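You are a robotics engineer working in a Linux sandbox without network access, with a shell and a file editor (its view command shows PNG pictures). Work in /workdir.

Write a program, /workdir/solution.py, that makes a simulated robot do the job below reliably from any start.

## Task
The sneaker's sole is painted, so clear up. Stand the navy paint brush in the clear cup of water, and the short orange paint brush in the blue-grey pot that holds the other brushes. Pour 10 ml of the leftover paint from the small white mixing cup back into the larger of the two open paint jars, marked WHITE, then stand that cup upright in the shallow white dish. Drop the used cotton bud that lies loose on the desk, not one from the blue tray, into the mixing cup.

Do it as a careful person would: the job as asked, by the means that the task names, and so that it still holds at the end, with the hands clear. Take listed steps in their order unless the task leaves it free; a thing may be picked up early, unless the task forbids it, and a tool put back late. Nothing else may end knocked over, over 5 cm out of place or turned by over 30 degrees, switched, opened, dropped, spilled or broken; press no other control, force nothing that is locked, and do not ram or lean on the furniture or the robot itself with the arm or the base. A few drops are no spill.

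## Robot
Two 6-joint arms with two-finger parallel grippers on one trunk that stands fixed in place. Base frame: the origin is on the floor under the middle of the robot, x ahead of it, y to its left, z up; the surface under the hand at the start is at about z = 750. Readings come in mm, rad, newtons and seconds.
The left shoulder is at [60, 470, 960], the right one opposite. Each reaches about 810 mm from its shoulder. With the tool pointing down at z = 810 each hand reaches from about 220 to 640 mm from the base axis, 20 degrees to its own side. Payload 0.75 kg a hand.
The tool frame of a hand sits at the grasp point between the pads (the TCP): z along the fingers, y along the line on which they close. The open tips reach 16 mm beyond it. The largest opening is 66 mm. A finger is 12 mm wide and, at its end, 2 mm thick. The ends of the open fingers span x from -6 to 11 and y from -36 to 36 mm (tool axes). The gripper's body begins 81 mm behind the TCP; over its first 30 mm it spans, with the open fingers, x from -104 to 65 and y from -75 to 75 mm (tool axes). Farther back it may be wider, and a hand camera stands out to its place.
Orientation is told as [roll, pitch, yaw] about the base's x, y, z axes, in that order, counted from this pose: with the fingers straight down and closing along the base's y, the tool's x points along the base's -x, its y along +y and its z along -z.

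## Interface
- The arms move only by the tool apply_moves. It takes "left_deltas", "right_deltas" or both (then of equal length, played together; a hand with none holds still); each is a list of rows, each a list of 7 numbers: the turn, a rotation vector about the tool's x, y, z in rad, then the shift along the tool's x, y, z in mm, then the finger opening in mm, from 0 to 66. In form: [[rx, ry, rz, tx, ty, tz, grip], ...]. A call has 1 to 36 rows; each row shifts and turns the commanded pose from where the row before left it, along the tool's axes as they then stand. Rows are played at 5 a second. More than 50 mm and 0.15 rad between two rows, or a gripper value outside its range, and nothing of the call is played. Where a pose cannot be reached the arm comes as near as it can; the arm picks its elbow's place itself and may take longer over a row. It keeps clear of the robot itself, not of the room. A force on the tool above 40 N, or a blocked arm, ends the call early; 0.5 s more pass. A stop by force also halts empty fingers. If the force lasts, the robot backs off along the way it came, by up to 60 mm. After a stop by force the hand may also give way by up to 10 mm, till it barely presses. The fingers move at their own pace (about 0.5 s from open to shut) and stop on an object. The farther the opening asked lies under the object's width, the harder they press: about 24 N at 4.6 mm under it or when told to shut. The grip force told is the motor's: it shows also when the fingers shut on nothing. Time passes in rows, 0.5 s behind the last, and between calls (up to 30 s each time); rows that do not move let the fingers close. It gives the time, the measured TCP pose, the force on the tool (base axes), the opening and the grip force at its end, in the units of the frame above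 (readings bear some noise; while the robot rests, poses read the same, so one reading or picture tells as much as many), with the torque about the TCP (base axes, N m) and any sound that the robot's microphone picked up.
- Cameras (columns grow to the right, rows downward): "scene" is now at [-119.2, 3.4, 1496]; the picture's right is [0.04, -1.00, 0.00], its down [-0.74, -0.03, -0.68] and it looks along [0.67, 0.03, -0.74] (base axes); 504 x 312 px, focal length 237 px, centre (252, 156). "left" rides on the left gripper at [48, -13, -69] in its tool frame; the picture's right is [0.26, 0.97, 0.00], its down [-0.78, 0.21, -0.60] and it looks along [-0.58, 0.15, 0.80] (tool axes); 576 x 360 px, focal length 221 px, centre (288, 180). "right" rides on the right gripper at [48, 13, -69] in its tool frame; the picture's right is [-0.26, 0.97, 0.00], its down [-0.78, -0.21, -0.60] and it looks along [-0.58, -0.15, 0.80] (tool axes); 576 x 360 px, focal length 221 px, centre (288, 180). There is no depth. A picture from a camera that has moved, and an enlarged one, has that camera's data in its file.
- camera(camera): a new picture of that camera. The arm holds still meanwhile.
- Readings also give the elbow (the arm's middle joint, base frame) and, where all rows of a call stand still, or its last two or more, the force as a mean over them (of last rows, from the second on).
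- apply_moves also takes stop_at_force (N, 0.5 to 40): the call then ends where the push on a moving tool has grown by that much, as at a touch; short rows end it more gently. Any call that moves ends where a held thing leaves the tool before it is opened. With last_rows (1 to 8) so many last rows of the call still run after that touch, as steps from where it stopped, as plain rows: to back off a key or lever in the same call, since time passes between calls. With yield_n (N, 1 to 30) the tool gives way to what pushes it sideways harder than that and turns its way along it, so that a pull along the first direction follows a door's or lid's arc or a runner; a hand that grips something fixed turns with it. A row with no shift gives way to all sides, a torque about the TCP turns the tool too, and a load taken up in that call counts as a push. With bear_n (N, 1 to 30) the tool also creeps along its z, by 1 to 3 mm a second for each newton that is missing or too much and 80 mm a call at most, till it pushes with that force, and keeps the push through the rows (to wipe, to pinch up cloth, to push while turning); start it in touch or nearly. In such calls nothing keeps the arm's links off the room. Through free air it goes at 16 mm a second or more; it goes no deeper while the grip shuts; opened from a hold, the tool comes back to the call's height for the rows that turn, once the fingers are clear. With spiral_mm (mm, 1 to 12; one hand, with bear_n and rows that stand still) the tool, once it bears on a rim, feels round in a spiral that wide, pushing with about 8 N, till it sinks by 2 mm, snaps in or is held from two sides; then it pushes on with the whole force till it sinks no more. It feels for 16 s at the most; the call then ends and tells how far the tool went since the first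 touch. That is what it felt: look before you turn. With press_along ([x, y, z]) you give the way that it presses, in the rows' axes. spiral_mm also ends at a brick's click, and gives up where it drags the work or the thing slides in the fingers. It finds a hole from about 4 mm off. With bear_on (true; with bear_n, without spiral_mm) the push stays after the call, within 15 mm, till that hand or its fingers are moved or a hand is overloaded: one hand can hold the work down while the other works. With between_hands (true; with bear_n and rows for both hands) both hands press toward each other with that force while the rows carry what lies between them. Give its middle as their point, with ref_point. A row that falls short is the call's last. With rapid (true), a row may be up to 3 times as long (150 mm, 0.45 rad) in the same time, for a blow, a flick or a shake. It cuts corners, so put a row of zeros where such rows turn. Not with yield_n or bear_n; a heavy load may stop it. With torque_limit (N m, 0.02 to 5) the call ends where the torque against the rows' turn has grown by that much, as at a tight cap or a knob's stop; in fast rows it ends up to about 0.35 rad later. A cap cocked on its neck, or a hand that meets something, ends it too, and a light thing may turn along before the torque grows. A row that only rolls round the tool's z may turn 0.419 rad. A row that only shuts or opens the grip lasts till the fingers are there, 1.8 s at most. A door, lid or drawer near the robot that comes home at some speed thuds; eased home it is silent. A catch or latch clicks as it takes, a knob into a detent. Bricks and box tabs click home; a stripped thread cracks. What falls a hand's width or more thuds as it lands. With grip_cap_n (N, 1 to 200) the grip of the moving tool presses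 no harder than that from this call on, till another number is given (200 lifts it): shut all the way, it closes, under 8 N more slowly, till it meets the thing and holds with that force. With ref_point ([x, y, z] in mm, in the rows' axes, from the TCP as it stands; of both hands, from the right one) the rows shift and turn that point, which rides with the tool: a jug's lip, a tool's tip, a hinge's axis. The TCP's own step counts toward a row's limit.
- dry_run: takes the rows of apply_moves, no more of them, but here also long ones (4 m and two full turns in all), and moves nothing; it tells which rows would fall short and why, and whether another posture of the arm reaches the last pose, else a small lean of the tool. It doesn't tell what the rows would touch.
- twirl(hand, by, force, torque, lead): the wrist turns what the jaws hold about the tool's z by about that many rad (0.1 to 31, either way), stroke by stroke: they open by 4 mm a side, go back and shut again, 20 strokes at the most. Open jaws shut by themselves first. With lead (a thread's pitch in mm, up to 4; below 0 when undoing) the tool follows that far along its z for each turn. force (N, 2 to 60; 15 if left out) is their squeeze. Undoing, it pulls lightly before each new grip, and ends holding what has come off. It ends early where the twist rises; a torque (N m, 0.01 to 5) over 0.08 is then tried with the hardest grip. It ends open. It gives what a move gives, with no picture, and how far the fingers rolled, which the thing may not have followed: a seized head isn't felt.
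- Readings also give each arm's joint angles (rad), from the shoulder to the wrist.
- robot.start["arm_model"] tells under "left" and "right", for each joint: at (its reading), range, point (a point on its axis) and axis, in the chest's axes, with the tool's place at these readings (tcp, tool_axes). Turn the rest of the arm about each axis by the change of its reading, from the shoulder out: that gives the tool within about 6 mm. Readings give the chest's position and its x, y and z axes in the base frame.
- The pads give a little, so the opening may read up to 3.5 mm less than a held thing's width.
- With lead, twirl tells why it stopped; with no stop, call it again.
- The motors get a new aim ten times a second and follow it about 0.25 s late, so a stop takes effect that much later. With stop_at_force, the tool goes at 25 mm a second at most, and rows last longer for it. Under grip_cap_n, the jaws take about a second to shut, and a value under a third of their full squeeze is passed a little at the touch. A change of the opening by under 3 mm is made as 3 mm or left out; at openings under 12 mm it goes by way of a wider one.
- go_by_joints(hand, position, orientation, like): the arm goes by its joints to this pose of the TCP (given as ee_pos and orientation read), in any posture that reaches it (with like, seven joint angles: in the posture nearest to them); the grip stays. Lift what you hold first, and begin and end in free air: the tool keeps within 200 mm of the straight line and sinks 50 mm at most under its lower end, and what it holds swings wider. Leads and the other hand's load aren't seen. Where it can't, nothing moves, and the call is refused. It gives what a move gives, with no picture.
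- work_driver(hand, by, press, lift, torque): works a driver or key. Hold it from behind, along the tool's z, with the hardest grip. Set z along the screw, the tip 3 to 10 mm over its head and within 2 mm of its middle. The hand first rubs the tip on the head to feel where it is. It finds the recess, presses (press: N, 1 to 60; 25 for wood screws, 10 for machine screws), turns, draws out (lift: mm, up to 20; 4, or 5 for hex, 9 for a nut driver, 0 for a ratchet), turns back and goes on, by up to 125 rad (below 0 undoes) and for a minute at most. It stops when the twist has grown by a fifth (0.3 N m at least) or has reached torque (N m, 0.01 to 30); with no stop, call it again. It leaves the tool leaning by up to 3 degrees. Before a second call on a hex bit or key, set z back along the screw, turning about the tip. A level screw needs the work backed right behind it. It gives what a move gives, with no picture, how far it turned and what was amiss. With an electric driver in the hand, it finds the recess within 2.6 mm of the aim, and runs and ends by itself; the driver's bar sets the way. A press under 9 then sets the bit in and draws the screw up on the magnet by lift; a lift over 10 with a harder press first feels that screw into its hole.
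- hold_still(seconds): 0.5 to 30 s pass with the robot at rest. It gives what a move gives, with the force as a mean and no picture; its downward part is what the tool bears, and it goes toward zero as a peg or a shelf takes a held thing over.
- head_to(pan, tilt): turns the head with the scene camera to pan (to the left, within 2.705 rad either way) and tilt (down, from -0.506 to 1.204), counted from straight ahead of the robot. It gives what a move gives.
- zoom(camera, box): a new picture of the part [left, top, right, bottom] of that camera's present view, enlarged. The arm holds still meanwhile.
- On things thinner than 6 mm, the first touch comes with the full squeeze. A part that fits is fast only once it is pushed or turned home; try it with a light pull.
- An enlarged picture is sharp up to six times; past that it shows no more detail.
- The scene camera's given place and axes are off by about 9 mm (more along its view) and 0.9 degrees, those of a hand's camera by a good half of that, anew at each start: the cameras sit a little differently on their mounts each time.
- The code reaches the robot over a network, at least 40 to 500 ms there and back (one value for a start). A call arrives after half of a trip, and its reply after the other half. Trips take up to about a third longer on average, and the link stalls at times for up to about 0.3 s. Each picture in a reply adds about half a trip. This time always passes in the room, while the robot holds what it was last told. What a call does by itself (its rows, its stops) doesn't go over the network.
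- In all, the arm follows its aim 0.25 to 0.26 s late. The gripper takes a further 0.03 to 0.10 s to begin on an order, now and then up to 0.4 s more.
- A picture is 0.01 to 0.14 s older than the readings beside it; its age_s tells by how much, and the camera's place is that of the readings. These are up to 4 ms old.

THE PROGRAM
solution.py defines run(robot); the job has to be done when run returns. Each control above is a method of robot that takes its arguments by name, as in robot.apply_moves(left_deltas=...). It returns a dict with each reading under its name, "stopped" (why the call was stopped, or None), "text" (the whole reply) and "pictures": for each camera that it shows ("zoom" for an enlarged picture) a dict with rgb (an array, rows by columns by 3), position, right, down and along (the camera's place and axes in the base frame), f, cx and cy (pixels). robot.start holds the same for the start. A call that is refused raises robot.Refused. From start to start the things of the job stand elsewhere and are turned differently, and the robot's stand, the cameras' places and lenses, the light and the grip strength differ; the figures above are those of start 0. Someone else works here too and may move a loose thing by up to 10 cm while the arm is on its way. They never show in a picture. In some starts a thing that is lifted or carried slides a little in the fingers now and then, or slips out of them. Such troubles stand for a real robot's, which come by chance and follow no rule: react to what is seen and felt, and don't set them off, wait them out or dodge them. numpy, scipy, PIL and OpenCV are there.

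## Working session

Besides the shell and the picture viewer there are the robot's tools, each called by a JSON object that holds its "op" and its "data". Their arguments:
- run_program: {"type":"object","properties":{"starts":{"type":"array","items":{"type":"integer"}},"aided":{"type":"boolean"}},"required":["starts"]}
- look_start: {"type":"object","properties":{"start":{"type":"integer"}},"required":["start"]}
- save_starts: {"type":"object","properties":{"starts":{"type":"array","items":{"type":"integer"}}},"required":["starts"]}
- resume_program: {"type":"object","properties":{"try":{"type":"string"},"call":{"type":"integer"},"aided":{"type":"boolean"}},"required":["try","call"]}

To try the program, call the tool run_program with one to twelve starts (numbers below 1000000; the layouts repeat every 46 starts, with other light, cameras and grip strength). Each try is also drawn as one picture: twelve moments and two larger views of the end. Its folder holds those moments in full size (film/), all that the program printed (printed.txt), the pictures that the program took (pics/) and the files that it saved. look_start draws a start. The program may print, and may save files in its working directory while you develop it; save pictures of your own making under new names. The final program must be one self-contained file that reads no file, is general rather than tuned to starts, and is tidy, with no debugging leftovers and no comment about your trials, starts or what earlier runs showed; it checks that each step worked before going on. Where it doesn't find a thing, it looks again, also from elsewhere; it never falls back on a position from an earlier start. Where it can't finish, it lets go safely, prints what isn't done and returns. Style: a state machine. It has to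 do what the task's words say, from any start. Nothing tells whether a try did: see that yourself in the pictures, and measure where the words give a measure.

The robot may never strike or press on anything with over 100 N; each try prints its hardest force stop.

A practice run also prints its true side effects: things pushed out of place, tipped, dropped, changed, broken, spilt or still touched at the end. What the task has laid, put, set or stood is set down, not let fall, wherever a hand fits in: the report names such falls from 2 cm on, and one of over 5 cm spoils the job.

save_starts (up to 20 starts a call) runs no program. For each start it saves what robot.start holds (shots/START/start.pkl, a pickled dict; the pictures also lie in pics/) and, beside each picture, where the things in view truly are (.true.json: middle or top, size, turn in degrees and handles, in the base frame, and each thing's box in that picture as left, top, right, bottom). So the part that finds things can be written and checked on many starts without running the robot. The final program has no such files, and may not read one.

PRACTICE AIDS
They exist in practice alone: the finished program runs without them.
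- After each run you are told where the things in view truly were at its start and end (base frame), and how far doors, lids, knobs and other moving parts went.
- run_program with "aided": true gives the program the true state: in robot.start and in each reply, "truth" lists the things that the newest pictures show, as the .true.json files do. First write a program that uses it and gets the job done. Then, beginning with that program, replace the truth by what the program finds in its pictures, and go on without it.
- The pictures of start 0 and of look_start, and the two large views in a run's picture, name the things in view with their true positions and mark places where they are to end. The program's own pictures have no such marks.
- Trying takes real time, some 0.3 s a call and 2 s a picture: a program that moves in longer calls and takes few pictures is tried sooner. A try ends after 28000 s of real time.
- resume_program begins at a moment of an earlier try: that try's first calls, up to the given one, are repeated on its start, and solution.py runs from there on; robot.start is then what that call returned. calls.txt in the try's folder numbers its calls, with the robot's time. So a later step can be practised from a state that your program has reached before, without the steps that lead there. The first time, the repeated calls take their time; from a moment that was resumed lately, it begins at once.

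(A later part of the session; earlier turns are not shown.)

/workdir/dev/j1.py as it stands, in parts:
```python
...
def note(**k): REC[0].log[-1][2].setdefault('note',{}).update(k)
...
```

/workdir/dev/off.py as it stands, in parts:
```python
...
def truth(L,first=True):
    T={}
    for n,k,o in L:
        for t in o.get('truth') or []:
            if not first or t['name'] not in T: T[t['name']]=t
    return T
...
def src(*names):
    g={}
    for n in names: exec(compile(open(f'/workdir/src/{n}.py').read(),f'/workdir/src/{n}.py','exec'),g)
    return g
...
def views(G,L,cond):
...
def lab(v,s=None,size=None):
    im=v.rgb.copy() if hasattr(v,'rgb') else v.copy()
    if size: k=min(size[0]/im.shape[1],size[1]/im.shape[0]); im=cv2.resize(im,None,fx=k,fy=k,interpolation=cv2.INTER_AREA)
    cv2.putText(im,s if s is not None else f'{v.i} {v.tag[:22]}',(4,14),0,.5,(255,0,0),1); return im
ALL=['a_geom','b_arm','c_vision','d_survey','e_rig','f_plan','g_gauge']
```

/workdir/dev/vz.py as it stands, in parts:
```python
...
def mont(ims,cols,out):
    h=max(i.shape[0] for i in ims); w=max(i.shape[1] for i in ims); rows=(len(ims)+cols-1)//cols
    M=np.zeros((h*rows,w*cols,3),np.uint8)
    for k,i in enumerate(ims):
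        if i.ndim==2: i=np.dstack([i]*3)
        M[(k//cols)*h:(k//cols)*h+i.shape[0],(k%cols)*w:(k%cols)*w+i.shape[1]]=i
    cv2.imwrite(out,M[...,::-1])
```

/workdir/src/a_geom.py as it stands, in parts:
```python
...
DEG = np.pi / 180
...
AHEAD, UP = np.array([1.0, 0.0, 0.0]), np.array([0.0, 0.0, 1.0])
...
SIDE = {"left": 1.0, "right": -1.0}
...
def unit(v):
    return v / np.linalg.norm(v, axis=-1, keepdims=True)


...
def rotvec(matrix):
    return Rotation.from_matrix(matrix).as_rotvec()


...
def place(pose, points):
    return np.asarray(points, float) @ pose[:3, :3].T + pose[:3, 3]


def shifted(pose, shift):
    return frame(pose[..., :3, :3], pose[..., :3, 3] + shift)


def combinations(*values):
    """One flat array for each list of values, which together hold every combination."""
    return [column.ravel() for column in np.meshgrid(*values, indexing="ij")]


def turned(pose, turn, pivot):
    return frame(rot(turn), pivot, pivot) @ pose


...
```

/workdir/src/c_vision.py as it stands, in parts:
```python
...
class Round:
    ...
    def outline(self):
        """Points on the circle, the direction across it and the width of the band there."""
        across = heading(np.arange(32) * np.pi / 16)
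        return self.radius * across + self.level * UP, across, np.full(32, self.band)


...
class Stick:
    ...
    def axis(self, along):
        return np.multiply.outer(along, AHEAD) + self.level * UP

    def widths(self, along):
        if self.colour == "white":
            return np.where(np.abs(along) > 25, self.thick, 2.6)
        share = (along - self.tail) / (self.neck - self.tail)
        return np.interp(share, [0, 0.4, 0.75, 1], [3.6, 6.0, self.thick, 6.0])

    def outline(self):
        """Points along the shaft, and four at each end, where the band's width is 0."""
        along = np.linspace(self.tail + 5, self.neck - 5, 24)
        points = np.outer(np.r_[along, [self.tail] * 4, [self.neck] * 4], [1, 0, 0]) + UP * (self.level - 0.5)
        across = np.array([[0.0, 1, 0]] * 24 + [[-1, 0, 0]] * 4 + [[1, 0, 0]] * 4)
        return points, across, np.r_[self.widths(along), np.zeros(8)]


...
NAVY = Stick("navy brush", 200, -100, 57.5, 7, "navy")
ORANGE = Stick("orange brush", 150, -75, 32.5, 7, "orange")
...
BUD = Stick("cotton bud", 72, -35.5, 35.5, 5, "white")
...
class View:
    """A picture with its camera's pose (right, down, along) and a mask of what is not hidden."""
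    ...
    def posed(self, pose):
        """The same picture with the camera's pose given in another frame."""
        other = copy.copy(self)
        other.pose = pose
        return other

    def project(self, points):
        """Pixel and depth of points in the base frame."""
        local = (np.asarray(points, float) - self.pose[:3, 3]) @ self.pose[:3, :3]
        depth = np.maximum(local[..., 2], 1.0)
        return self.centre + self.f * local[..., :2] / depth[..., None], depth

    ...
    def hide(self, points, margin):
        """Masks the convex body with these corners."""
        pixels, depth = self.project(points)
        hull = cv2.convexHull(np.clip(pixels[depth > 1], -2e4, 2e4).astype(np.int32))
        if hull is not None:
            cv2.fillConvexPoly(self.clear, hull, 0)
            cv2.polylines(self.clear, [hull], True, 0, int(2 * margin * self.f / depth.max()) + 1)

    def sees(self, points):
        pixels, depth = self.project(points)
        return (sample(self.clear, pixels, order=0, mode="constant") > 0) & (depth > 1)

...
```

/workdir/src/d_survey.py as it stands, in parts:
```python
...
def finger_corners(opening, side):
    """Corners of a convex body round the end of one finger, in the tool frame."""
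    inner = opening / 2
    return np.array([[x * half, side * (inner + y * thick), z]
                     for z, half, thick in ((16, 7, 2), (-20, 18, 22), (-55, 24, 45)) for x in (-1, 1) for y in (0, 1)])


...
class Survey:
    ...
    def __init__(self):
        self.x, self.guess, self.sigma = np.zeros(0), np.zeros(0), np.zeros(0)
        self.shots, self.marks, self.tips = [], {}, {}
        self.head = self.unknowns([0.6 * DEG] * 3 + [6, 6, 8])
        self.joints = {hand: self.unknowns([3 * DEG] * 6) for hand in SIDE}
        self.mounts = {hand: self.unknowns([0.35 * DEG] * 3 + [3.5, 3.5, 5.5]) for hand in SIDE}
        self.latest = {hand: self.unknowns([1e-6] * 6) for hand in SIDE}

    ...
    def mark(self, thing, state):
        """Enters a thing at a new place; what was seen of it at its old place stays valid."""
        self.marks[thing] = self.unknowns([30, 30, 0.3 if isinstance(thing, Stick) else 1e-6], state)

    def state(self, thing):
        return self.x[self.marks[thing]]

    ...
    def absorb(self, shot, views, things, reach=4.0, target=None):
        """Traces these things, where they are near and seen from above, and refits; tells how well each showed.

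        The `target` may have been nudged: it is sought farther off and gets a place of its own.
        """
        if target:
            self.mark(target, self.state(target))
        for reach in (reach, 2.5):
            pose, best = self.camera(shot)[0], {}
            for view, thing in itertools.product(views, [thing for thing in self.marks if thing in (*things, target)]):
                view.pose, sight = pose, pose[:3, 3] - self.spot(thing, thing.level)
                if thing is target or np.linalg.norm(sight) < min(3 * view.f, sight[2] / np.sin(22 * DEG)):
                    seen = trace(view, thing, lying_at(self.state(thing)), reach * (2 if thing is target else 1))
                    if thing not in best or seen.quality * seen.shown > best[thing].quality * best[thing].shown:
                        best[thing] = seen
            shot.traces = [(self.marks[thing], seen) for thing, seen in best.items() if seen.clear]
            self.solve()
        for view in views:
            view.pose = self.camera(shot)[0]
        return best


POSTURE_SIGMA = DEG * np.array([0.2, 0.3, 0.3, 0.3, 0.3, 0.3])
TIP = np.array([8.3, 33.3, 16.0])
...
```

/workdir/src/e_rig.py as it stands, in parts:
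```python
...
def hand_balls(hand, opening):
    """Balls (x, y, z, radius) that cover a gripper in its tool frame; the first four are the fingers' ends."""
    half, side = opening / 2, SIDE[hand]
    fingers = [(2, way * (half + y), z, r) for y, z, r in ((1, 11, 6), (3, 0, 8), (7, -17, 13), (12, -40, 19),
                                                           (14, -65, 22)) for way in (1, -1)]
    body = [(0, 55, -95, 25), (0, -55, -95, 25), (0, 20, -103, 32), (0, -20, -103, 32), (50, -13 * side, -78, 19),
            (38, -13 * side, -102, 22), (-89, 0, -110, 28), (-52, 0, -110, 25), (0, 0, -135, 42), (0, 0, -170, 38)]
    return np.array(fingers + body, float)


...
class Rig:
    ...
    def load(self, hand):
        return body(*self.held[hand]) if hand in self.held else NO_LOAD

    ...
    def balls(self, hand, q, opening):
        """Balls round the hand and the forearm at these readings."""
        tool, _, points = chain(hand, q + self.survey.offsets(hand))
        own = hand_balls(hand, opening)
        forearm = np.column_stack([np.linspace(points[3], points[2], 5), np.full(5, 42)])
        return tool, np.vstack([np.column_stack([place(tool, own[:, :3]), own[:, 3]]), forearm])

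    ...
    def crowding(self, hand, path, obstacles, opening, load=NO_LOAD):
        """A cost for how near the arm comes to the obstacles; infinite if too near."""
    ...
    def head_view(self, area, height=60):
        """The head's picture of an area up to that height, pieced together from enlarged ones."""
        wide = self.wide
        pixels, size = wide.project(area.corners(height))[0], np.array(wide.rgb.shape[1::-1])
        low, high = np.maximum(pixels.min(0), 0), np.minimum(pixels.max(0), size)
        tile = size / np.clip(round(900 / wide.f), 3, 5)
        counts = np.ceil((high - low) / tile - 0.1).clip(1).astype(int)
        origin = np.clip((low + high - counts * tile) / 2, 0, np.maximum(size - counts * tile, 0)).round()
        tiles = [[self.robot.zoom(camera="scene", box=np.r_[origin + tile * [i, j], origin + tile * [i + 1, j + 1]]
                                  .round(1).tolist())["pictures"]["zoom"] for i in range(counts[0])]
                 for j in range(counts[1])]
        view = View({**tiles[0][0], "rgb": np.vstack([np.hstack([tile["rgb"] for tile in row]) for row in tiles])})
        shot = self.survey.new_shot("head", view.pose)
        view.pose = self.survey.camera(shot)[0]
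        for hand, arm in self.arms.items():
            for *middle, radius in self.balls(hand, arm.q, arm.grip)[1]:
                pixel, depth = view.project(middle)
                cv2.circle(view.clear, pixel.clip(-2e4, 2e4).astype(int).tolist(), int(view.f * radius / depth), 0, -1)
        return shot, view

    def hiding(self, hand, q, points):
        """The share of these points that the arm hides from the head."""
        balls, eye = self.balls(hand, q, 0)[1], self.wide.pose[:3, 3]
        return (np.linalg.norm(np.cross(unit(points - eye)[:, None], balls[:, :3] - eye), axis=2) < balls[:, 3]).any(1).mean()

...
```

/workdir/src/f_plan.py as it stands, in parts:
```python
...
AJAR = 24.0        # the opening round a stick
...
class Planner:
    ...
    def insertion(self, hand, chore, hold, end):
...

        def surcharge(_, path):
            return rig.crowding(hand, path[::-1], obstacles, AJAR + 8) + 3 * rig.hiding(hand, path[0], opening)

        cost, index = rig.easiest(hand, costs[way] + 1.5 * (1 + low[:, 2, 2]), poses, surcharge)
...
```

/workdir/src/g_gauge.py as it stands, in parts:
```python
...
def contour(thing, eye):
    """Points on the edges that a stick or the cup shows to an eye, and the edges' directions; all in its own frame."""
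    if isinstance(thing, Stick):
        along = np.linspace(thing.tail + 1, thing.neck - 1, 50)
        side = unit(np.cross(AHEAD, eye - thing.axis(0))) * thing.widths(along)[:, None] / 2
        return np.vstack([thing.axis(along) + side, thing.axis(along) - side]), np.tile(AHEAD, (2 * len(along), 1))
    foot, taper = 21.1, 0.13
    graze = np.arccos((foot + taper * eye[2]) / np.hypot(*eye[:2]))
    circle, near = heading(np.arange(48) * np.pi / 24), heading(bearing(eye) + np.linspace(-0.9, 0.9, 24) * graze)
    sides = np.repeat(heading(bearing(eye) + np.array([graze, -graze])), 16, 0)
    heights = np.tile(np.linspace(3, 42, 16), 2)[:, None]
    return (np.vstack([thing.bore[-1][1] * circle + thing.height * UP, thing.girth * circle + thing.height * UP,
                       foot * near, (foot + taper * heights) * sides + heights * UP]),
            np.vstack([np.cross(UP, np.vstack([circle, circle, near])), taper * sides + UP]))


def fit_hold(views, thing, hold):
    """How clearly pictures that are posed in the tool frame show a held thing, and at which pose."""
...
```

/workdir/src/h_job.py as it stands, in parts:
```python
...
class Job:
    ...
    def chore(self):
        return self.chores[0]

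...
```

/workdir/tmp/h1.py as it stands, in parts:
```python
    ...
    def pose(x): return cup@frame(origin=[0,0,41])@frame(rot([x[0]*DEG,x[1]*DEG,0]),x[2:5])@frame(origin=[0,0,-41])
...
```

```bash
cd /workdir && cat > tmp/v4.py <<'E'
from off import *
for run in ('013_start0','013_start1','013_start3'):
    L=load(run); A=truth(L); B=truth(L,False)
    if run[-1]=='0': print(list(A))
    for n in A:
        if 'paint' in n and 'brush' not in n and 'yellow' not in n and 'red' not in n and 'dish' not in n or 'mixing' in n: print(run,A[n],'\n      ',B[n])
E
./py tmp/v4.py; ls tmp dev
```

```text
['navy paint brush', 'rinsing cup', 'short orange paint brush', 'brush pot', 'mixing cup', 'white paint jar', 'white paint dish', 'cotton bud', 'red paint brush', 'yellow paint brush', 'wax dauber', 'yellow jar cap', 'yellow paint jar', 'folded cleaning cloth', 'black jar cap', 'red jar cap', 'black paint jar', 'red paint jar', 'kitchen scale tare button', 'open wax tin', 'grey insole', 'brown sneaker', 'paper tissue', 'power bank', 'kitchen scale', 'stained rag', 'sponge', 'green jar cap', 'green paint jar', 'spare caps drawer', 'wax tin lid', 'white shoelace', 'right desk drawer', 'middle desk drawer', 'left sunflower sneaker']
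013_start0 {'name': 'mixing cup', 'centre': [343.0, 189.0, 773.0], 'size': [54.0, 53.0, 45.0], 'yaw': 171.0, 'tilt': 0, 'foot_top_z': [750.0, 795.0]} 
       {'name': 'mixing cup', 'centre': [351.0, 109.0, 773.0], 'size': [54.0, 53.0, 45.0], 'yaw': 155.0, 'tilt': 0, 'foot_top_z': [750.0, 795.0]}
013_start0 {'name': 'white paint jar', 'centre': [439.0, 181.0, 771.0], 'size': [42.0, 42.0, 42.0], 'yaw': 26.0, 'tilt': 0, 'foot_top_z': [750.0, 792.0]} 
       {'name': 'white paint jar', 'centre': [439.0, 181.0, 771.0], 'size': [42.0, 42.0, 42.0], 'yaw': 26.0, 'tilt': 0, 'foot_top_z': [750.0, 792.0]}
013_start0 {'name': 'black paint jar', 'centre': [486.0, 422.0, 771.0], 'size': [42.0, 42.0, 42.0], 'yaw': -90.0, 'tilt': 0, 'foot_top_z': [750.0, 792.0]} 
       {'name': 'black paint jar', 'centre': [486.0, 422.0, 771.0], 'size': [42.0, 42.0, 42.0], 'yaw': -90.0, 'tilt': 0, 'foot_top_z': [750.0, 792.0]}
013_start0 {'name': 'green paint jar', 'centre': [610.0, 378.0, 771.0], 'size': [42.0, 42.0, 42.0], 'yaw': -90.0, 'tilt': 0, 'foot_top_z': [750.0, 792.0]} 
       {'name': 'green paint jar', 'centre': [610.0, 378.0, 771.0], 'size': [42.0, 42.0, 42.0], 'yaw': -90.0, 'tilt': 0, 'foot_top_z': [750.0, 792.0]}
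013_start1 {'name': 'mixing cup', 'centre': [391.0, 81.0, 773.0], 'size': [54.0, 53.0, 45.0], 'yaw': -84.0, 'tilt': 0, 'foot_top_z': [750.0, 795.0]} 
       {'name': 'mixing cup', 'centre': [262.0, 198.0, 780.0], 'size': [54.0, 53.0, 45.0], 'yaw': 130.0, 'tilt': 0, 'foot_top_z': [757.0, 802.0]}
013_start1 {'name': 'white paint jar', 'centre': [320.0, 89.0, 771.0], 'size': [42.0, 42.0, 42.0], 'yaw': -12.0, 'tilt': 0, 'foot_top_z': [750.0, 792.0]} 
       {'name': 'white paint jar', 'centre': [320.0, 89.0, 771.0], 'size': [42.0, 42.0, 42.0], 'yaw': -12.0, 'tilt': 0, 'foot_top_z': [750.0, 792.0]}
013_start1 {'name': 'black paint jar', 'centre': [486.0, 322.0, 771.0], 'size': [42.0, 42.0, 42.0], 'yaw': -90.0, 'tilt': 0, 'foot_top_z': [750.0, 792.0]} 
       {'name': 'black paint jar', 'centre': [486.0, 322.0, 771.0], 'size': [42.0, 42.0, 42.0], 'yaw': -90.0, 'tilt': 0, 'foot_top_z': [750.0, 792.0]}
013_start1 {'name': 'green paint jar', 'centre': [610.0, 278.0, 771.0], 'size': [42.0, 42.0, 42.0], 'yaw': -90.0, 'tilt': 0, 'foot_top_z': [750.0, 792.0]} 
       {'name': 'green paint jar', 'centre': [610.0, 278.0, 771.0], 'size': [42.0, 42.0, 42.0], 'yaw': -90.0, 'tilt': 0, 'foot_top_z': [750.0, 792.0]}
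013_start3 {'name': 'mixing cup', 'centre': [355.0, 145.0, 773.0], 'size': [54.0, 53.0, 45.0], 'yaw': -161.0, 'tilt': 0, 'foot_top_z': [750.0, 795.0]} 
       {'name': 'mixing cup', 'centre': [254.0, 277.0, 780.0], 'size': [54.0, 53.0, 45.0], 'yaw': 80.0, 'tilt': 0, 'foot_top_z': [757.0, 802.0]}
013_start3 {'name': 'white paint jar', 'centre': [402.0, 233.0, 771.0], 'size': [42.0, 42.0, 42.0], 'yaw': -129.0, 'tilt': 0, 'foot_top_z': [750.0, 792.0]} 
       {'name': 'white paint jar', 'centre': [402.0, 233.0, 771.0], 'size': [42.0, 42.0, 42.0], 'yaw': -129.0, 'tilt': 0, 'foot_top_z': [750.0, 792.0]}
013_start3 {'name': 'black paint jar', 'centre': [486.0, 372.0, 771.0], 'size': [42.0, 42.0, 42.0], 'yaw': -90.0, 'tilt': 0, 'foot_top_z': [750.0, 792.0]} 
       {'name': 'black paint jar', 'centre': [486.0, 372.0, 771.0], 'size': [42.0, 42.0, 42.0], 'yaw': -90.0, 'tilt': 0, 'foot_top_z': [750.0, 792.0]}
013_start3 {'name': 'green paint jar', 'centre': [610.0, 328.0, 771.0], 'size': [42.0, 42.0, 42.0], 'yaw': -90.0, 'tilt': 0, 'foot_top_z': [750.0, 792.0]} 
       {'name': 'green paint jar', 'centre': [610.0, 328.0, 771.0], 'size': [42.0, 42.0, 42.0], 'yaw': -90.0, 'tilt': 0, 'foot_top_z': [750.0, 792.0]}
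dev:
base0.py
e1.py
e2.py
e3.py
fake.py
gt.py
j1.py
j2.py
kin0.py
lay.py
off.py
p1.py
p2.py
p3.py
rec.py
replay.py
s1.py
vz.py

tmp:
004_start0.res
004_start0_left.jit
004_start0_left.png
004_start0_right.jit
004_start0_right.png
004_start17.res
004_start17_left.jit
004_start17_left.png
004_start17_right.jit
004_start17_right.png
a.png
b.png
b1.py
b2.py
ba.py
bd0.py
bd1.py
bd2.py
buds.pkl
c.png
c1.py
c_new.py
d1.py
dq_004_start0_left.png
dq_004_start0_right.png
dq_004_start17_left.png
dq_004_start17_right.png
h1.py
h2.py
hd.py
head0.pkl
head1.pkl
head2.pkl
head3.pkl
head4.pkl
head5.pkl
l1.py
l2.py
l3.py
lag.py
lay.py
lev_008_start1.png
lev_008_start2.png
lev_008_start3.png
lev_009_start2.png
ln.py
m.png
mont.py
o.txt
o1.txt
o17.txt
o2.txt
o3.txt
pl.py
pl2.py
q.py
r1.py
s1.py
s2.py
s3.py
t.py
t2.py
t3.py
t4.py
t5.py
t6.py
tb.py
tips_008_start1_left.pkl
tips_008_start2_left.pkl
tips_008_start3_left.pkl
tips_010_start0_left.pkl
tips_010_start0_right.pkl
tips_010_start2_left.pkl
tips_010_start2_right.pkl
tips_013_start0_left.pkl
tips_013_start0_right.pkl
tips_013_start1_left.pkl
tips_013_start1_right.pkl
tips_013_start3_left.pkl
tips_013_start3_right.pkl
tp.py
tr.py
v1.py
v2.py
v3.py
v4.py
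v5.py
v6.py
v7.py
v8.py
v9.py
```

```bash
cd /workdir && ls runs; for r in runs/008_start1 runs/008_start2 runs/008_start3 runs/009_start2; do echo $r; ls $r | tr '\n' ' '; tail -c 600 $r/printed.txt; done; head -c 2500 dev/p3.py; grep -il " ml" runs/*/*.txt | head
```

```text
003_start0
004_start0
004_start17
005_start0
006_start0
006_start1
006_start2
006_start3
006_start4
006_start5
007_start0
008_start1
008_start2
008_start3
009_start2
010_start0
010_start2
011_start2
012_start2
013_start0
013_start1
013_start3
runs/008_start1
calls.txt dbg.txt film film.png log.pkl pics printed.txt solution.py ~~~~^^^^^^^^^^^^^^^^^^^^^^^^^^^^^^^^^^^^^^^^^
  File "solution.py", line 917, in travel
    arm.follow(paced(hand, path, 16 if level else 32))
    ~~~~~~~~~~^^^^^^^^^^^^^^^^^^^^^^^^^^^^^^^^^^^^^^^^
  File "solution.py", line 206, in follow
    self.play(aims)
    ~~~~~~~~~^^^^^^
  File "solution.py", line 193, in play
    raise Trouble(f"the {self.hand} arm was stopped: {reply['stopped']}")
<run_path>.Trouble: the left arm was stopped: stopped in row 9 (left hand): the force on the tool passed its limit at 40 N (the readings are from after the stop); the commanded pose is now the measured one
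runs/008_start2
calls.txt dbg.txt film film.png log.pkl pics printed.txt solution.py rm.follow(paced(h,[rig.joints(h,pour(yaw,t*DEG)) for t in np.linspace(a,b,12)],step))
                        ~~~~~~~~~~^^^^^^^^^^^^^^^^^^^^^^^^^^^^^^^^^^^^^^^^^^^^^^^^^^^^^^^^^^^^^^^^^^^^^^^^^^^^
  File "solution.py", line 206, in follow
    self.play(aims)
    ~~~~~~~~~^^^^^^
  File "solution.py", line 193, in play
    raise Trouble(f"the {self.hand} arm was stopped: {reply['stopped']}")
<run_path>.Trouble: the left arm was stopped: stopped in row 15 (left hand): the force on the tool passed its limit at 40 N (the readings are from after the stop); the commanded pose is now the measured one
runs/008_start3
calls.txt dbg.txt film film.png log.pkl pics printed.txt solution.py aceback (most recent call last):
  File "<frozen runpy>", line 203, in _run_module_as_main
  File "<frozen runpy>", line 88, in _run_code
  File "solution.py", line 1094, in run
    rig.travel(h,pour(yaw,0),level=True)
    ~~~~~~~~~~^^^^^^^^^^^^^^^^^^^^^^^^^^
  File "solution.py", line 916, in travel
    path = self.route(hand, goal, level)
  File "solution.py", line 911, in route
    raise Trouble(f"no clear way for the {hand} arm")
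<run_path>.Trouble: no clear way for the left arm
runs/009_start2
calls.txt dbg.txt film film.png log.pkl pics printed.txt solution.py 

LOG=open('dbg.txt','w')
def dbg(*a): print(*a,file=LOG,flush=True)
def first_look(rig):
    r=rig.robot
    for h in SIDE: rig.arms[h].go_afresh(PARKED[h])
    r.head_to(pan=0,tilt=0.95); rig.wide=View(r.camera(camera='scene')['pictures']['scene'])
    r.tag='tile'; shot,v=rig.head_view(WORK_AREA); r.tag=''
    for th in [CUP,JAR,DISH,GLASS,POT,*CAPS,NAVY,ORANGE]:
        F=find(v,th,WORK_AREA)
        if F: rig.survey.mark(th,F[0][1])
    rig.survey.absorb(shot,[v]); rig.clutter=clutter_columns(v)
def run(robot):
    r=Rec(robot); rig=Rig(r); h='left'; arm=rig.arms[h]
    try:
        first_look(rig); S=rig.survey
        r.tag='cal'; rig.calibrate(h,np.mean([S.spot(t,30) for t in(CUP,JAR,DISH)],0)); S=rig.survey
        def around(th,k=1.25): return place(lying_at(S.state(th)),th.outline()[0]*[k,k,1])
        def levels(things,k,V=((0,-12,140),(55,12,140),(-55,15,140))):
          for th in things:
            for turn,tilt,d in V:
                rig.travel(h,rig.free_viewpoint(h,S.spot(th,35),turn*DEG,tilt*DEG,d,15)); r.tag=f'lev {k} '+th.name
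                W,seen=rig.look(h,np.vstack([around(th),around(th)-UP*25])); dbg(k,th.name,'%.2f %.1f'%(seen[th].quality,seen[th].shift),S.state(th),arm.clock); r.log[-1][2]['est']=(W[-1].pose,S.state(th))
        levels((CUP,),0)
        tau=28*DEG; yaws=np.arange(0,360,10)*DEG
        def cupframe(spot,yaw,theta):
            T=frame(tool_axes(yaw,tau),spot-26.5*heading(yaw)-4*UP); return turned(T,theta*heading(yaw+np.pi/2),spot)
        def val(T,ob,op): q=rig.joints(h,T); return min(rig.clearance(h,q,ob,op),100*joint_room(q))
        for k,top in enumerate((76,),1):
            into=JAR; free=np.array([300.,-10,DESK])
            def grasp(yaw): return frame(tool_axes(yaw,tau),S.spot(CUP,41))
            ob=rig.obstacles([CUP]); home=S.state(CUP).copy()
            gy=max(yaws,key=lambda y:min(val(grasp(y),ob,66),val(shifted(grasp(y),UP*45),ob,66)))
            rig.travel(h,shifted(grasp(gy),UP*45),within=2); r.tag='pre'; V,seen=rig.look(h)
            rig.slide(h,shifted(grasp(gy),UP*25),within=1.5); rig.slide(h,grasp(gy),6,within=1.5); cup=lying_at(S.state(CUP))
            arm.set_grip(0,grip_cap_n=10); G0=rig.tool(h); hold=np.linalg.inv(G0)@cup; del S.marks[CUP]
            rig.slide(h,shifted(rig.tool(h),UP*60),8)
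            rig.loads[h]=np.array([[*place(hold,[0,0,z]),27] for z in(20,30)])
            def pour(yaw,th): return cupframe(free+UP*(20+np.clip(25*np.tan(np.clip(85*DEG-th,0,1.4))+8,12,56))-runs/013_start0/printed.txt
```

```bash
cd /workdir && sed -n '/pick:orange/,/verify_stick:orange/p' runs/013_start3/dbg.txt; cat > tmp/v4.py <<'E'
from off import *
G=src(*ALL); L=load('013_start3'); prev={}
for i,(n,k,o) in enumerate(L):
    for t in o.get('truth') or []:
        c=np.array(t['centre'])
        if t['name'] in prev and np.linalg.norm(c-prev[t['name']])>30 and t['name'] in('cotton bud',) and i<200: print('moved',i,o['tag'],t['name'],prev[t['name']],c,o.get('clock'),o.get('left_ee_pos'),o.get('right_ee_pos'))
        prev[t['name']]=c
V=views(G,L,lambda t,n,k:t.startswith(('insert:orange','pick:orange')) and k['camera']!='scene')
ims=[]
for v in V:
    if v.note['held']:
        h,(nm,H)=next(iter(v.note['held'].items())); T=v.note['tools'][h]; t=v.truth.get('short orange paint brush')
        print(v.i,'true centre in tool',G['place'](np.linalg.inv(T),t['centre']).round(),'model',G['place'](H,[0,0,3.5]).round(),t['foot_top_z'],G['place'](T@H,G['ORANGE'].axis([-75,75]))[:,2].round())
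        ims.append(lab(v,size=(432,270)))
mont(ims,3,'tmp/m.png')
E
./py tmp/v4.py
```

```text
== pick:orange t=139 call 85
   look r 0mm  +1 [-0.4 -0. ]
   shut: width 5.5 force [-0.3 -0.4  8.9] toe z -1.0
   hold1 0.90 [  0.5 -12.   -1.1] [ 2.1 -0.3  0. ] width 5.5 
== insert:orange t=163 call 97
   look r 0mm  +0 
   watch 0.94/1.0/1.0
   hold2 0.71 [  0.8 -11.   -0.8] [-0.9 -0.5  1. ] width 5.5 
   look r 0mm  +0 
   watch 0.93/1.0/1.0
   hold2 0.69 [-1.2  9.2  1.5] [ 1.   0.2 -2.1] width 5.5 
   look r 0mm  +0 
   watch 0.94/1.0/1.0
   hold2 0.67 [-0.5  2.8 -0. ] [ 1.8  0.2 -1.4] width 5.5 
   look r 0mm  +0 
   watch 0.92/1.0/0.5
   hold2 0.74 [ 0.   0.  -0.2] [-1.7  0.2 -0.8] width 5.5 
   watch 0.79/1.0/0.5
== verify_stick:orange t=199 call 119
96 true centre in tool [33.  4. 24.] model [31. -0. 26.] [797.0, 808.0] [802. 799.]
99 true centre in tool [31. -6. 21.] model [31. -0. 26.] [876.0, 1026.0] [ 874. 1022.]
103 true centre in tool [31. -6. 21.] model [25. -1. 32.] [879.0, 1024.0] [ 874. 1022.]
107 true centre in tool [34.  5. 18.] model [31.  0. 26.] [873.0, 1023.0] [ 872. 1020.]
112 true centre in tool [34.  4. 18.] model [34.  1. 23.] [875.0, 1023.0] [ 874. 1018.]
```

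```bash
cd /workdir && cat > tmp/v4.py <<'E'
from off import *
G=src(*ALL); L=load('013_start3'); globals().update(G)
V=views(G,L,lambda t,n,k:t.startswith(('insert:orange','pick:orange')))
V=[v for v in V if v.note['held']]; print([(v.i,v.cam) for v in V])
ims=[]; H0=next(iter(V[0].note['held'].values()))[1]
for a,b in ((V[1],V[2]),(V[3],V[4])):
    h,(nm,H)=next(iter(a.note['held'].items())); T=b.note['tools'][h]
    va=a.posed(a.note['mounts'][h]); va.clear=np.ones_like(a.clear)
    for sd in (1,-1): va.hide(finger_corners(5.5,sd),1.5)
    vb=b.posed(np.linalg.inv(T)@b.pose)
    c,F=fit_hold([va,vb],ORANGE,H0); D=F@np.linalg.inv(H0); print(c,rotvec(D[:3,:3])/DEG,D[:3,3], 'head eye in tool',vb.pose[:3,3])
    for v in (va,vb):
        im=v.rgb.copy(); im[v.clear==0]//=2
        for HH,col in ((H0,(0,255,0)),(F,(255,0,0))):
            for u in v.project(place(HH,contour(ORANGE,place(np.linalg.inv(HH),v.pose[:3,3]))[0][::3]))[0]: cv2.circle(im,tuple(np.round((u-.5)*16).astype(int)),12,col,-1,cv2.LINE_AA,4)
        if v is vb:
            u=v.project(place(H0,[0,0,0]))[0].astype(int); im=cv2.resize(im[max(u[1]-100,0):u[1]+100,max(u[0]-140,0):u[0]+140],None,fx=2,fy=2)
        ims.append(im)
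mont(ims,2,'tmp/m.png')
E
./py tmp/v4.py
```

```text
[(96, 'right'), (99, 'right'), (100, 'scene'), (103, 'right'), (104, 'scene'), (107, 'right'), (108, 'scene'), (112, 'right'), (113, 'scene'), (115, 'scene')]
0.7104259361788484 [  0.75 -11.03  -0.75] [-0.95 -0.5   1.  ] head eye in tool [-115.78 -344.69 -774.19]
0.6937873919112268 [ 0.   -0.45  0.97] [-0.55 -0.35  0.4 ] head eye in tool [  29.22 -335.68 -784.06]
```

View /workdir/tmp/m.png

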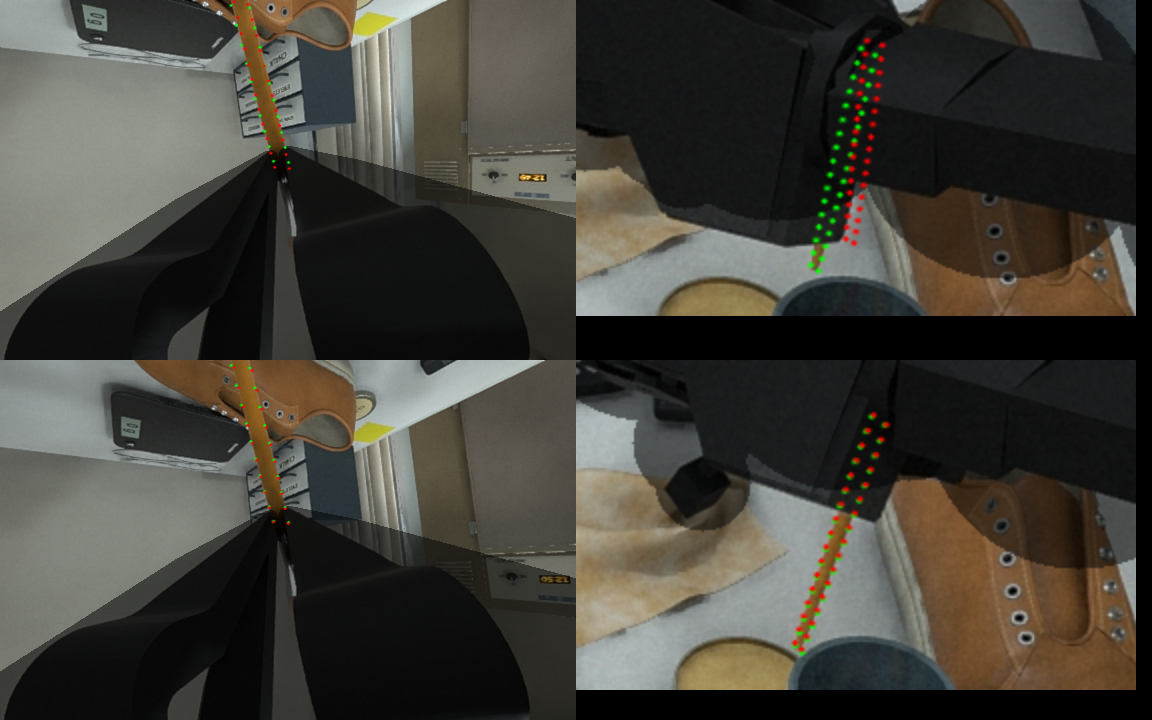

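```bash
cd /workdir && cat > tmp/cv.py <<'E'
from off import *
G=src(*ALL); globals().update(G)
xs,ys,zs=np.arange(-130,131,4.),np.arange(-110,111,4.),np.arange(-260,21,4.)
P=np.column_stack(combinations(xs,ys,zs)); cnt={h:np.zeros(len(P),int) for h in SIDE}; n=0
for run in ('013_start0','013_start1','013_start3','010_start2','010_start0'):
    L=load(run)
    for v in views(G,L,lambda t,n,k:k['camera']=='scene' and 'watch' in t):
        for h in v.note['held']:
            w=v.posed(np.linalg.inv(v.note['tools'][h])@v.pose); w.clear=cv2.erode((v.rgb.max(2)>85).astype(np.uint8),np.ones((3,3))); cnt[h]+=w.sees(P); n+=1
            print(run,v.i,h,w.pose[:3,3].round())
for d in sorted(glob.glob('/workdir/shots/*/start.pkl')):
    st=pickle.load(open(d,'rb')); v=View(st['pictures']['scene'])
ims=[]
for h in SIDE:
    occ=(cnt[h]==0).reshape(len(xs),len(ys),len(zs)); B=hand_balls(h,6)
    for z in (-60,-80,-100,-120,-140,-170):
        im=np.dstack([np.uint8(255-200*occ[:,:,np.argmin(abs(zs-z))])]*3); im=cv2.resize(im,None,fx=4,fy=4,interpolation=0)
        for x,y,zz,r in B:
            if abs(zz-z)<r: cv2.circle(im,(int(y+112),int(x+132)),int(np.sqrt(r*r-(zz-z)**2)),(255,0,0),1)
        ims.append(lab(im,f'{h} z{z}'))
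mont(ims,6,'tmp/m.png')
E
./py tmp/cv.py | wc -l; ls runs/013_start3/film
```

```text
17
00_0s.png
01_21s.png
02_51s.png
03_74s.png
04_98s.png
05_123s.png
06_170s.png
07_204s.png
08_259s.png
09_306s.png
10_389s.png
11_437s.png
```

View /workdir/tmp/m.png

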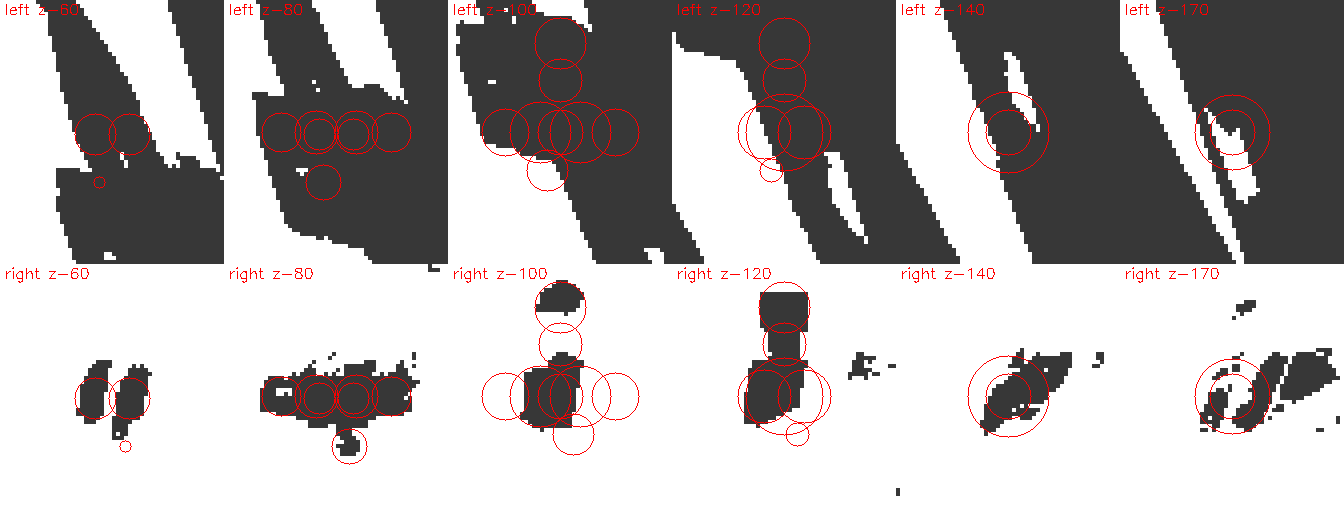

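```bash
cd /workdir && python - <<'E'
def sub(p,*pairs):
    s=open(p).read()
    for a,b in pairs:
        assert s.count(a)==1,(p,a,s.count(a))
        s=s.replace(a,b)
    open(p,'w').write(s)
sub('src/e_rig.py',
('''    body = [(0, 55, -95, 25), (0, -55, -95, 25), (0, 20, -103, 32), (0, -20, -103, 32), (50, -13 * side, -78, 19),
            (38, -13 * side, -102, 22), (-89, 0, -110, 28), (-52, 0, -110, 25), (0, 0, -135, 42), (0, 0, -170, 38)]''',
'''    body = [(0, 57, -92, 26), (0, -57, -92, 26), (0, 20, -103, 33), (0, -20, -103, 33), (50, -13 * side, -78, 19),
            (38, -13 * side, -102, 22), (-86, 0, -116, 34), (-50, 0, -118, 27), (0, 0, -135, 42), (0, 0, -170, 38)]'''),
("int(view.f * radius / depth), 0, -1)","int(1.2 * view.f * radius / depth), 0, -1)"),
("axis=2) < balls[:, 3]).any(1).mean()","axis=2) < 1.2 * balls[:, 3]).any(1).mean()"))
sub('src/f_plan.py',
('''        def surcharge(_, path):
            return rig.crowding(hand, path[::-1], obstacles, AJAR + 8) + 3 * rig.hiding(hand, path[0], opening)
''','''        lower_part = place(hold, chore.thing.axis(end * (chore.thing.length / 2 - np.linspace(0, 0.8 * chore.grip, 8))))

        def surcharge(index, path):
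            watched = np.vstack([opening[::4], place(poses[index, 0], lower_part)])
            return rig.crowding(hand, path[::-1], obstacles, AJAR + 8) + 6 * rig.hiding(hand, path[0], watched)
'''))
sub('src/d_survey.py',
('''        The `target` may have been nudged: it is sought farther off and gets a place of its own.
        """
        if target:
            self.mark(target, self.state(target))
''','''        The `target` is sought farther off, and gets a new place if it has been nudged.
        """
'''),
('''            shot.traces = [(self.marks''','''            if target and best[target].clear and best[target].shift > 6:
                self.mark(target, self.state(target))
            shot.traces = [(self.marks'''),
("[3.5, 3.5, 5.5]","[3.5, 3.5, 7]"),
("DEG * np.array([0.2, 0.3, 0.3, 0.3, 0.3, 0.3])","DEG * np.array([0.15, 0.25, 0.25, 0.25, 0.25, 0.25])"))
E
cat > tmp/hd2.py <<'E'
from off import *
G=src(*ALL); globals().update(G); rng=np.random.default_rng(1)
for run in ('013_start0','013_start1','013_start3','010_start2','010_start0'):
    L=load(run); V=[v for v in views(G,L,lambda t,n,k:t.startswith(('insert','pick'))) if v.note['held']]; H0={}
    for a,b in zip(V,V[1:]):
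        h,(nm,H)=next(iter(a.note['held'].items())); H0.setdefault(nm,H)
        if a.cam=='scene' or b.cam!='scene' or nm=='mixing cup': continue
        th=next(t for t in (NAVY,ORANGE,BUD) if t.name==nm); T=b.note['tools'][h]; H=H0[nm]
        va=a.posed(a.note['mounts'][h]); va.clear=np.ones_like(a.clear)
        for sd in (1,-1): va.hide(finger_corners(a.note['widths'][h],sd),1.5)
        vb=b.posed(np.linalg.inv(T)@b.pose)
        for *m,r in hand_balls(h,5):
            p,d=vb.project(m); cv2.circle(vb.clear,p.astype(int).tolist(),int(1.2*vb.f*r/d),0,-1)
        out=[]
        for pitch,dx in ((0,0),(12,0),(-20,0),(0,10),(25,-6)):
            Hs=turned(H,[0,pitch*DEG,0],np.array([0,0,10.])); Hs=shifted(Hs,Hs[:3,0]*dx)
            c,F=fit_hold([va,vb],th,Hs); D=F@np.linalg.inv(H); foot=th.axis(th.length/2*(1 if th is NAVY else -1))
            out.append('%.2f p%3.0f d%2.0f'%(c,rotvec(D[:3,:3])[1]/DEG,np.linalg.norm(place(F,foot)-place(H,foot))))
        print(run,a.i,nm[:6],'seen %.1f'%vb.sees(place(H,th.outline()[0][:24])).mean(),' | '.join(out))
E
./py tmp/hd2.py
```

```text
013_start0 64 navy b seen 0.5 0.84 p -2 d 5 | 0.84 p -1 d 5 | 0.85 p -2 d 1 | 0.83 p -1 d 6 | 0.83 p -1 d 2
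013_start0 105 orange seen 1.0 0.88 p -0 d 3 | 0.89 p  0 d 3 | 0.89 p -0 d 1 | 0.86 p -1 d 9 | 0.88 p  1 d 7
013_start1 70 navy b seen 0.5 0.84 p  1 d 4 | 0.85 p  0 d 3 | 0.86 p  0 d 2 | 0.84 p -0 d 6 | 0.80 p -3 d 2
013_start1 115 orange seen 0.9 0.65 p  1 d 4 | 0.67 p  6 d11 | 0.69 p  2 d 8 | 0.70 p  0 d10 | 0.62 p  6 d12
013_start3 66 navy b seen 0.0 0.77 p -0 d 0 | 0.75 p  2 d 8 | 0.77 p -5 d12 | 0.79 p  0 d10 | 0.76 p  1 d 5
013_start3 99 orange seen 0.3 0.71 p-11 d23 | 0.72 p-11 d23 | 0.70 p-19 d35 | 0.74 p-10 d24 | 0.70 p-11 d23
013_start3 103 orange seen 0.7 0.69 p -0 d 2 | 0.70 p  1 d 3 | 0.67 p -2 d 3 | 0.70 p -0 d 7 | 0.69 p -0 d 2
013_start3 107 orange seen 1.0 0.69 p  1 d 5 | 0.68 p  1 d 5 | 0.68 p  1 d 6 | 0.70 p  1 d13 | 0.68 p  1 d 5
013_start3 112 orange seen 1.0 0.75 p  1 d 6 | 0.76 p  1 d 6 | 0.73 p  2 d 7 | 0.76 p  1 d 7 | 0.73 p  2 d 7
013_start3 259 cotton seen 0.7 0.47 p -1 d 4 | 0.46 p  2 d 5 | 0.36 p-23 d20 | 0.46 p  0 d 7 | 0.37 p 26 d30
010_start2 87 navy b seen 0.5 0.72 p -2 d 4 | 0.76 p -1 d 3 | 0.76 p -2 d 4 | 0.75 p -1 d 9 | 0.77 p -1 d 2
010_start2 138 orange seen 1.0 0.81 p -0 d 2 | 0.80 p  0 d 3 | 0.80 p -1 d 2 | 0.78 p -1 d18 | 0.77 p -0 d 9
010_start0 69 navy b seen 0.5 0.84 p -1 d 4 | 0.84 p -1 d 4 | 0.85 p -3 d 3 | 0.83 p -1 d 6 | 0.81 p -1 d 3
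```

```bash
cd /workdir && cat > dev/sub.py <<'E'
def sub(p,*pairs):
    s=open(p).read()
    for a,b in pairs:
        assert s.count(a)==1,(p,a,s.count(a))
        s=s.replace(a,b)
    open(p,'w').write(s)
def between(p,a,b,new):
    s=open(p).read(); i=s.index(a); j=s.index(b,i); open(p,'w').write(s[:i]+new+s[j:])
E
cat > tmp/e.py <<'E'
from sub import *
sub('src/g_gauge.py',
('''        side = unit(np.cross(AHEAD, eye - thing.axis(0))) * thing.widths(along)[:, None] / 2
        return np.vstack([thing.axis(along) + side, thing.axis(along) - side]), np.tile(AHEAD, (2 * len(along), 1))
''','''        across = unit(np.cross(AHEAD, eye - thing.axis(0)))
        side, ends = across * thing.widths(along)[:, None] / 2, thing.axis([thing.tail, thing.neck]).repeat(6, 0)
        return (np.vstack([thing.axis(along) + side, thing.axis(along) - side, ends]),
                np.repeat([AHEAD, across], [2 * len(along), len(ends)], 0))
'''))
E
./py tmp/e.py; ./py tmp/hd2.py
```

```text
013_start0 64 navy b seen 0.5 0.80 p -2 d 2 | 0.78 p -1 d 2 | 0.82 p -3 d 2 | 0.76 p -2 d 5 | 0.72 p  1 d 8
013_start0 105 orange seen 1.0 0.84 p -0 d 6 | 0.85 p -0 d 6 | 0.83 p -0 d 5 | 0.84 p -0 d 6 | 0.85 p  1 d 9
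013_start1 70 navy b seen 0.5 0.82 p  1 d 4 | 0.83 p  1 d 5 | 0.82 p -0 d 3 | 0.77 p -0 d 5 | 0.78 p -3 d 5
013_start1 115 orange seen 0.9 0.59 p -1 d 3 | 0.66 p  6 d12 | 0.59 p -4 d 8 | 0.66 p -1 d11 | 0.58 p  5 d10
013_start3 66 navy b seen 0.0 0.77 p -0 d 0 | 0.75 p  2 d 8 | 0.76 p -6 d13 | 0.79 p  0 d10 | 0.75 p  0 d 2
013_start3 99 orange seen 0.3 0.66 p-11 d23 | 0.66 p-11 d23 | 0.63 p-19 d35 | 0.69 p -6 d16 | 0.65 p-11 d23
013_start3 103 orange seen 0.7 0.68 p -0 d 1 | 0.68 p  2 d 1 | 0.67 p -2 d 3 | 0.68 p  0 d 1 | 0.67 p  1 d 1
013_start3 107 orange seen 1.0 0.65 p  1 d 5 | 0.65 p  2 d 6 | 0.63 p  1 d 9 | 0.68 p  1 d21 | 0.64 p  2 d 6
013_start3 112 orange seen 1.0 0.73 p  2 d 6 | 0.74 p  2 d 6 | 0.74 p  1 d 5 | 0.75 p  2 d 6 | 0.73 p  2 d 6
013_start3 259 cotton seen 0.7 0.43 p  0 d 4 | 0.39 p  4 d 6 | 0.29 p-23 d21 | 0.44 p -1 d 4 | 0.28 p 25 d25
010_start2 87 navy b seen 0.5 0.74 p -1 d 5 | 0.72 p -1 d 3 | 0.69 p -2 d 5 | 0.71 p -1 d 9 | 0.75 p  0 d 3
010_start2 138 orange seen 1.0 0.77 p -1 d 2 | 0.77 p -0 d 3 | 0.76 p -1 d 2 | 0.78 p -0 d 2 | 0.70 p -0 d10
010_start0 69 navy b seen 0.5 0.82 p -1 d 5 | 0.79 p  1 d 4 | 0.83 p -2 d 2 | 0.80 p -2 d 6 | 0.77 p -1 d 5
```

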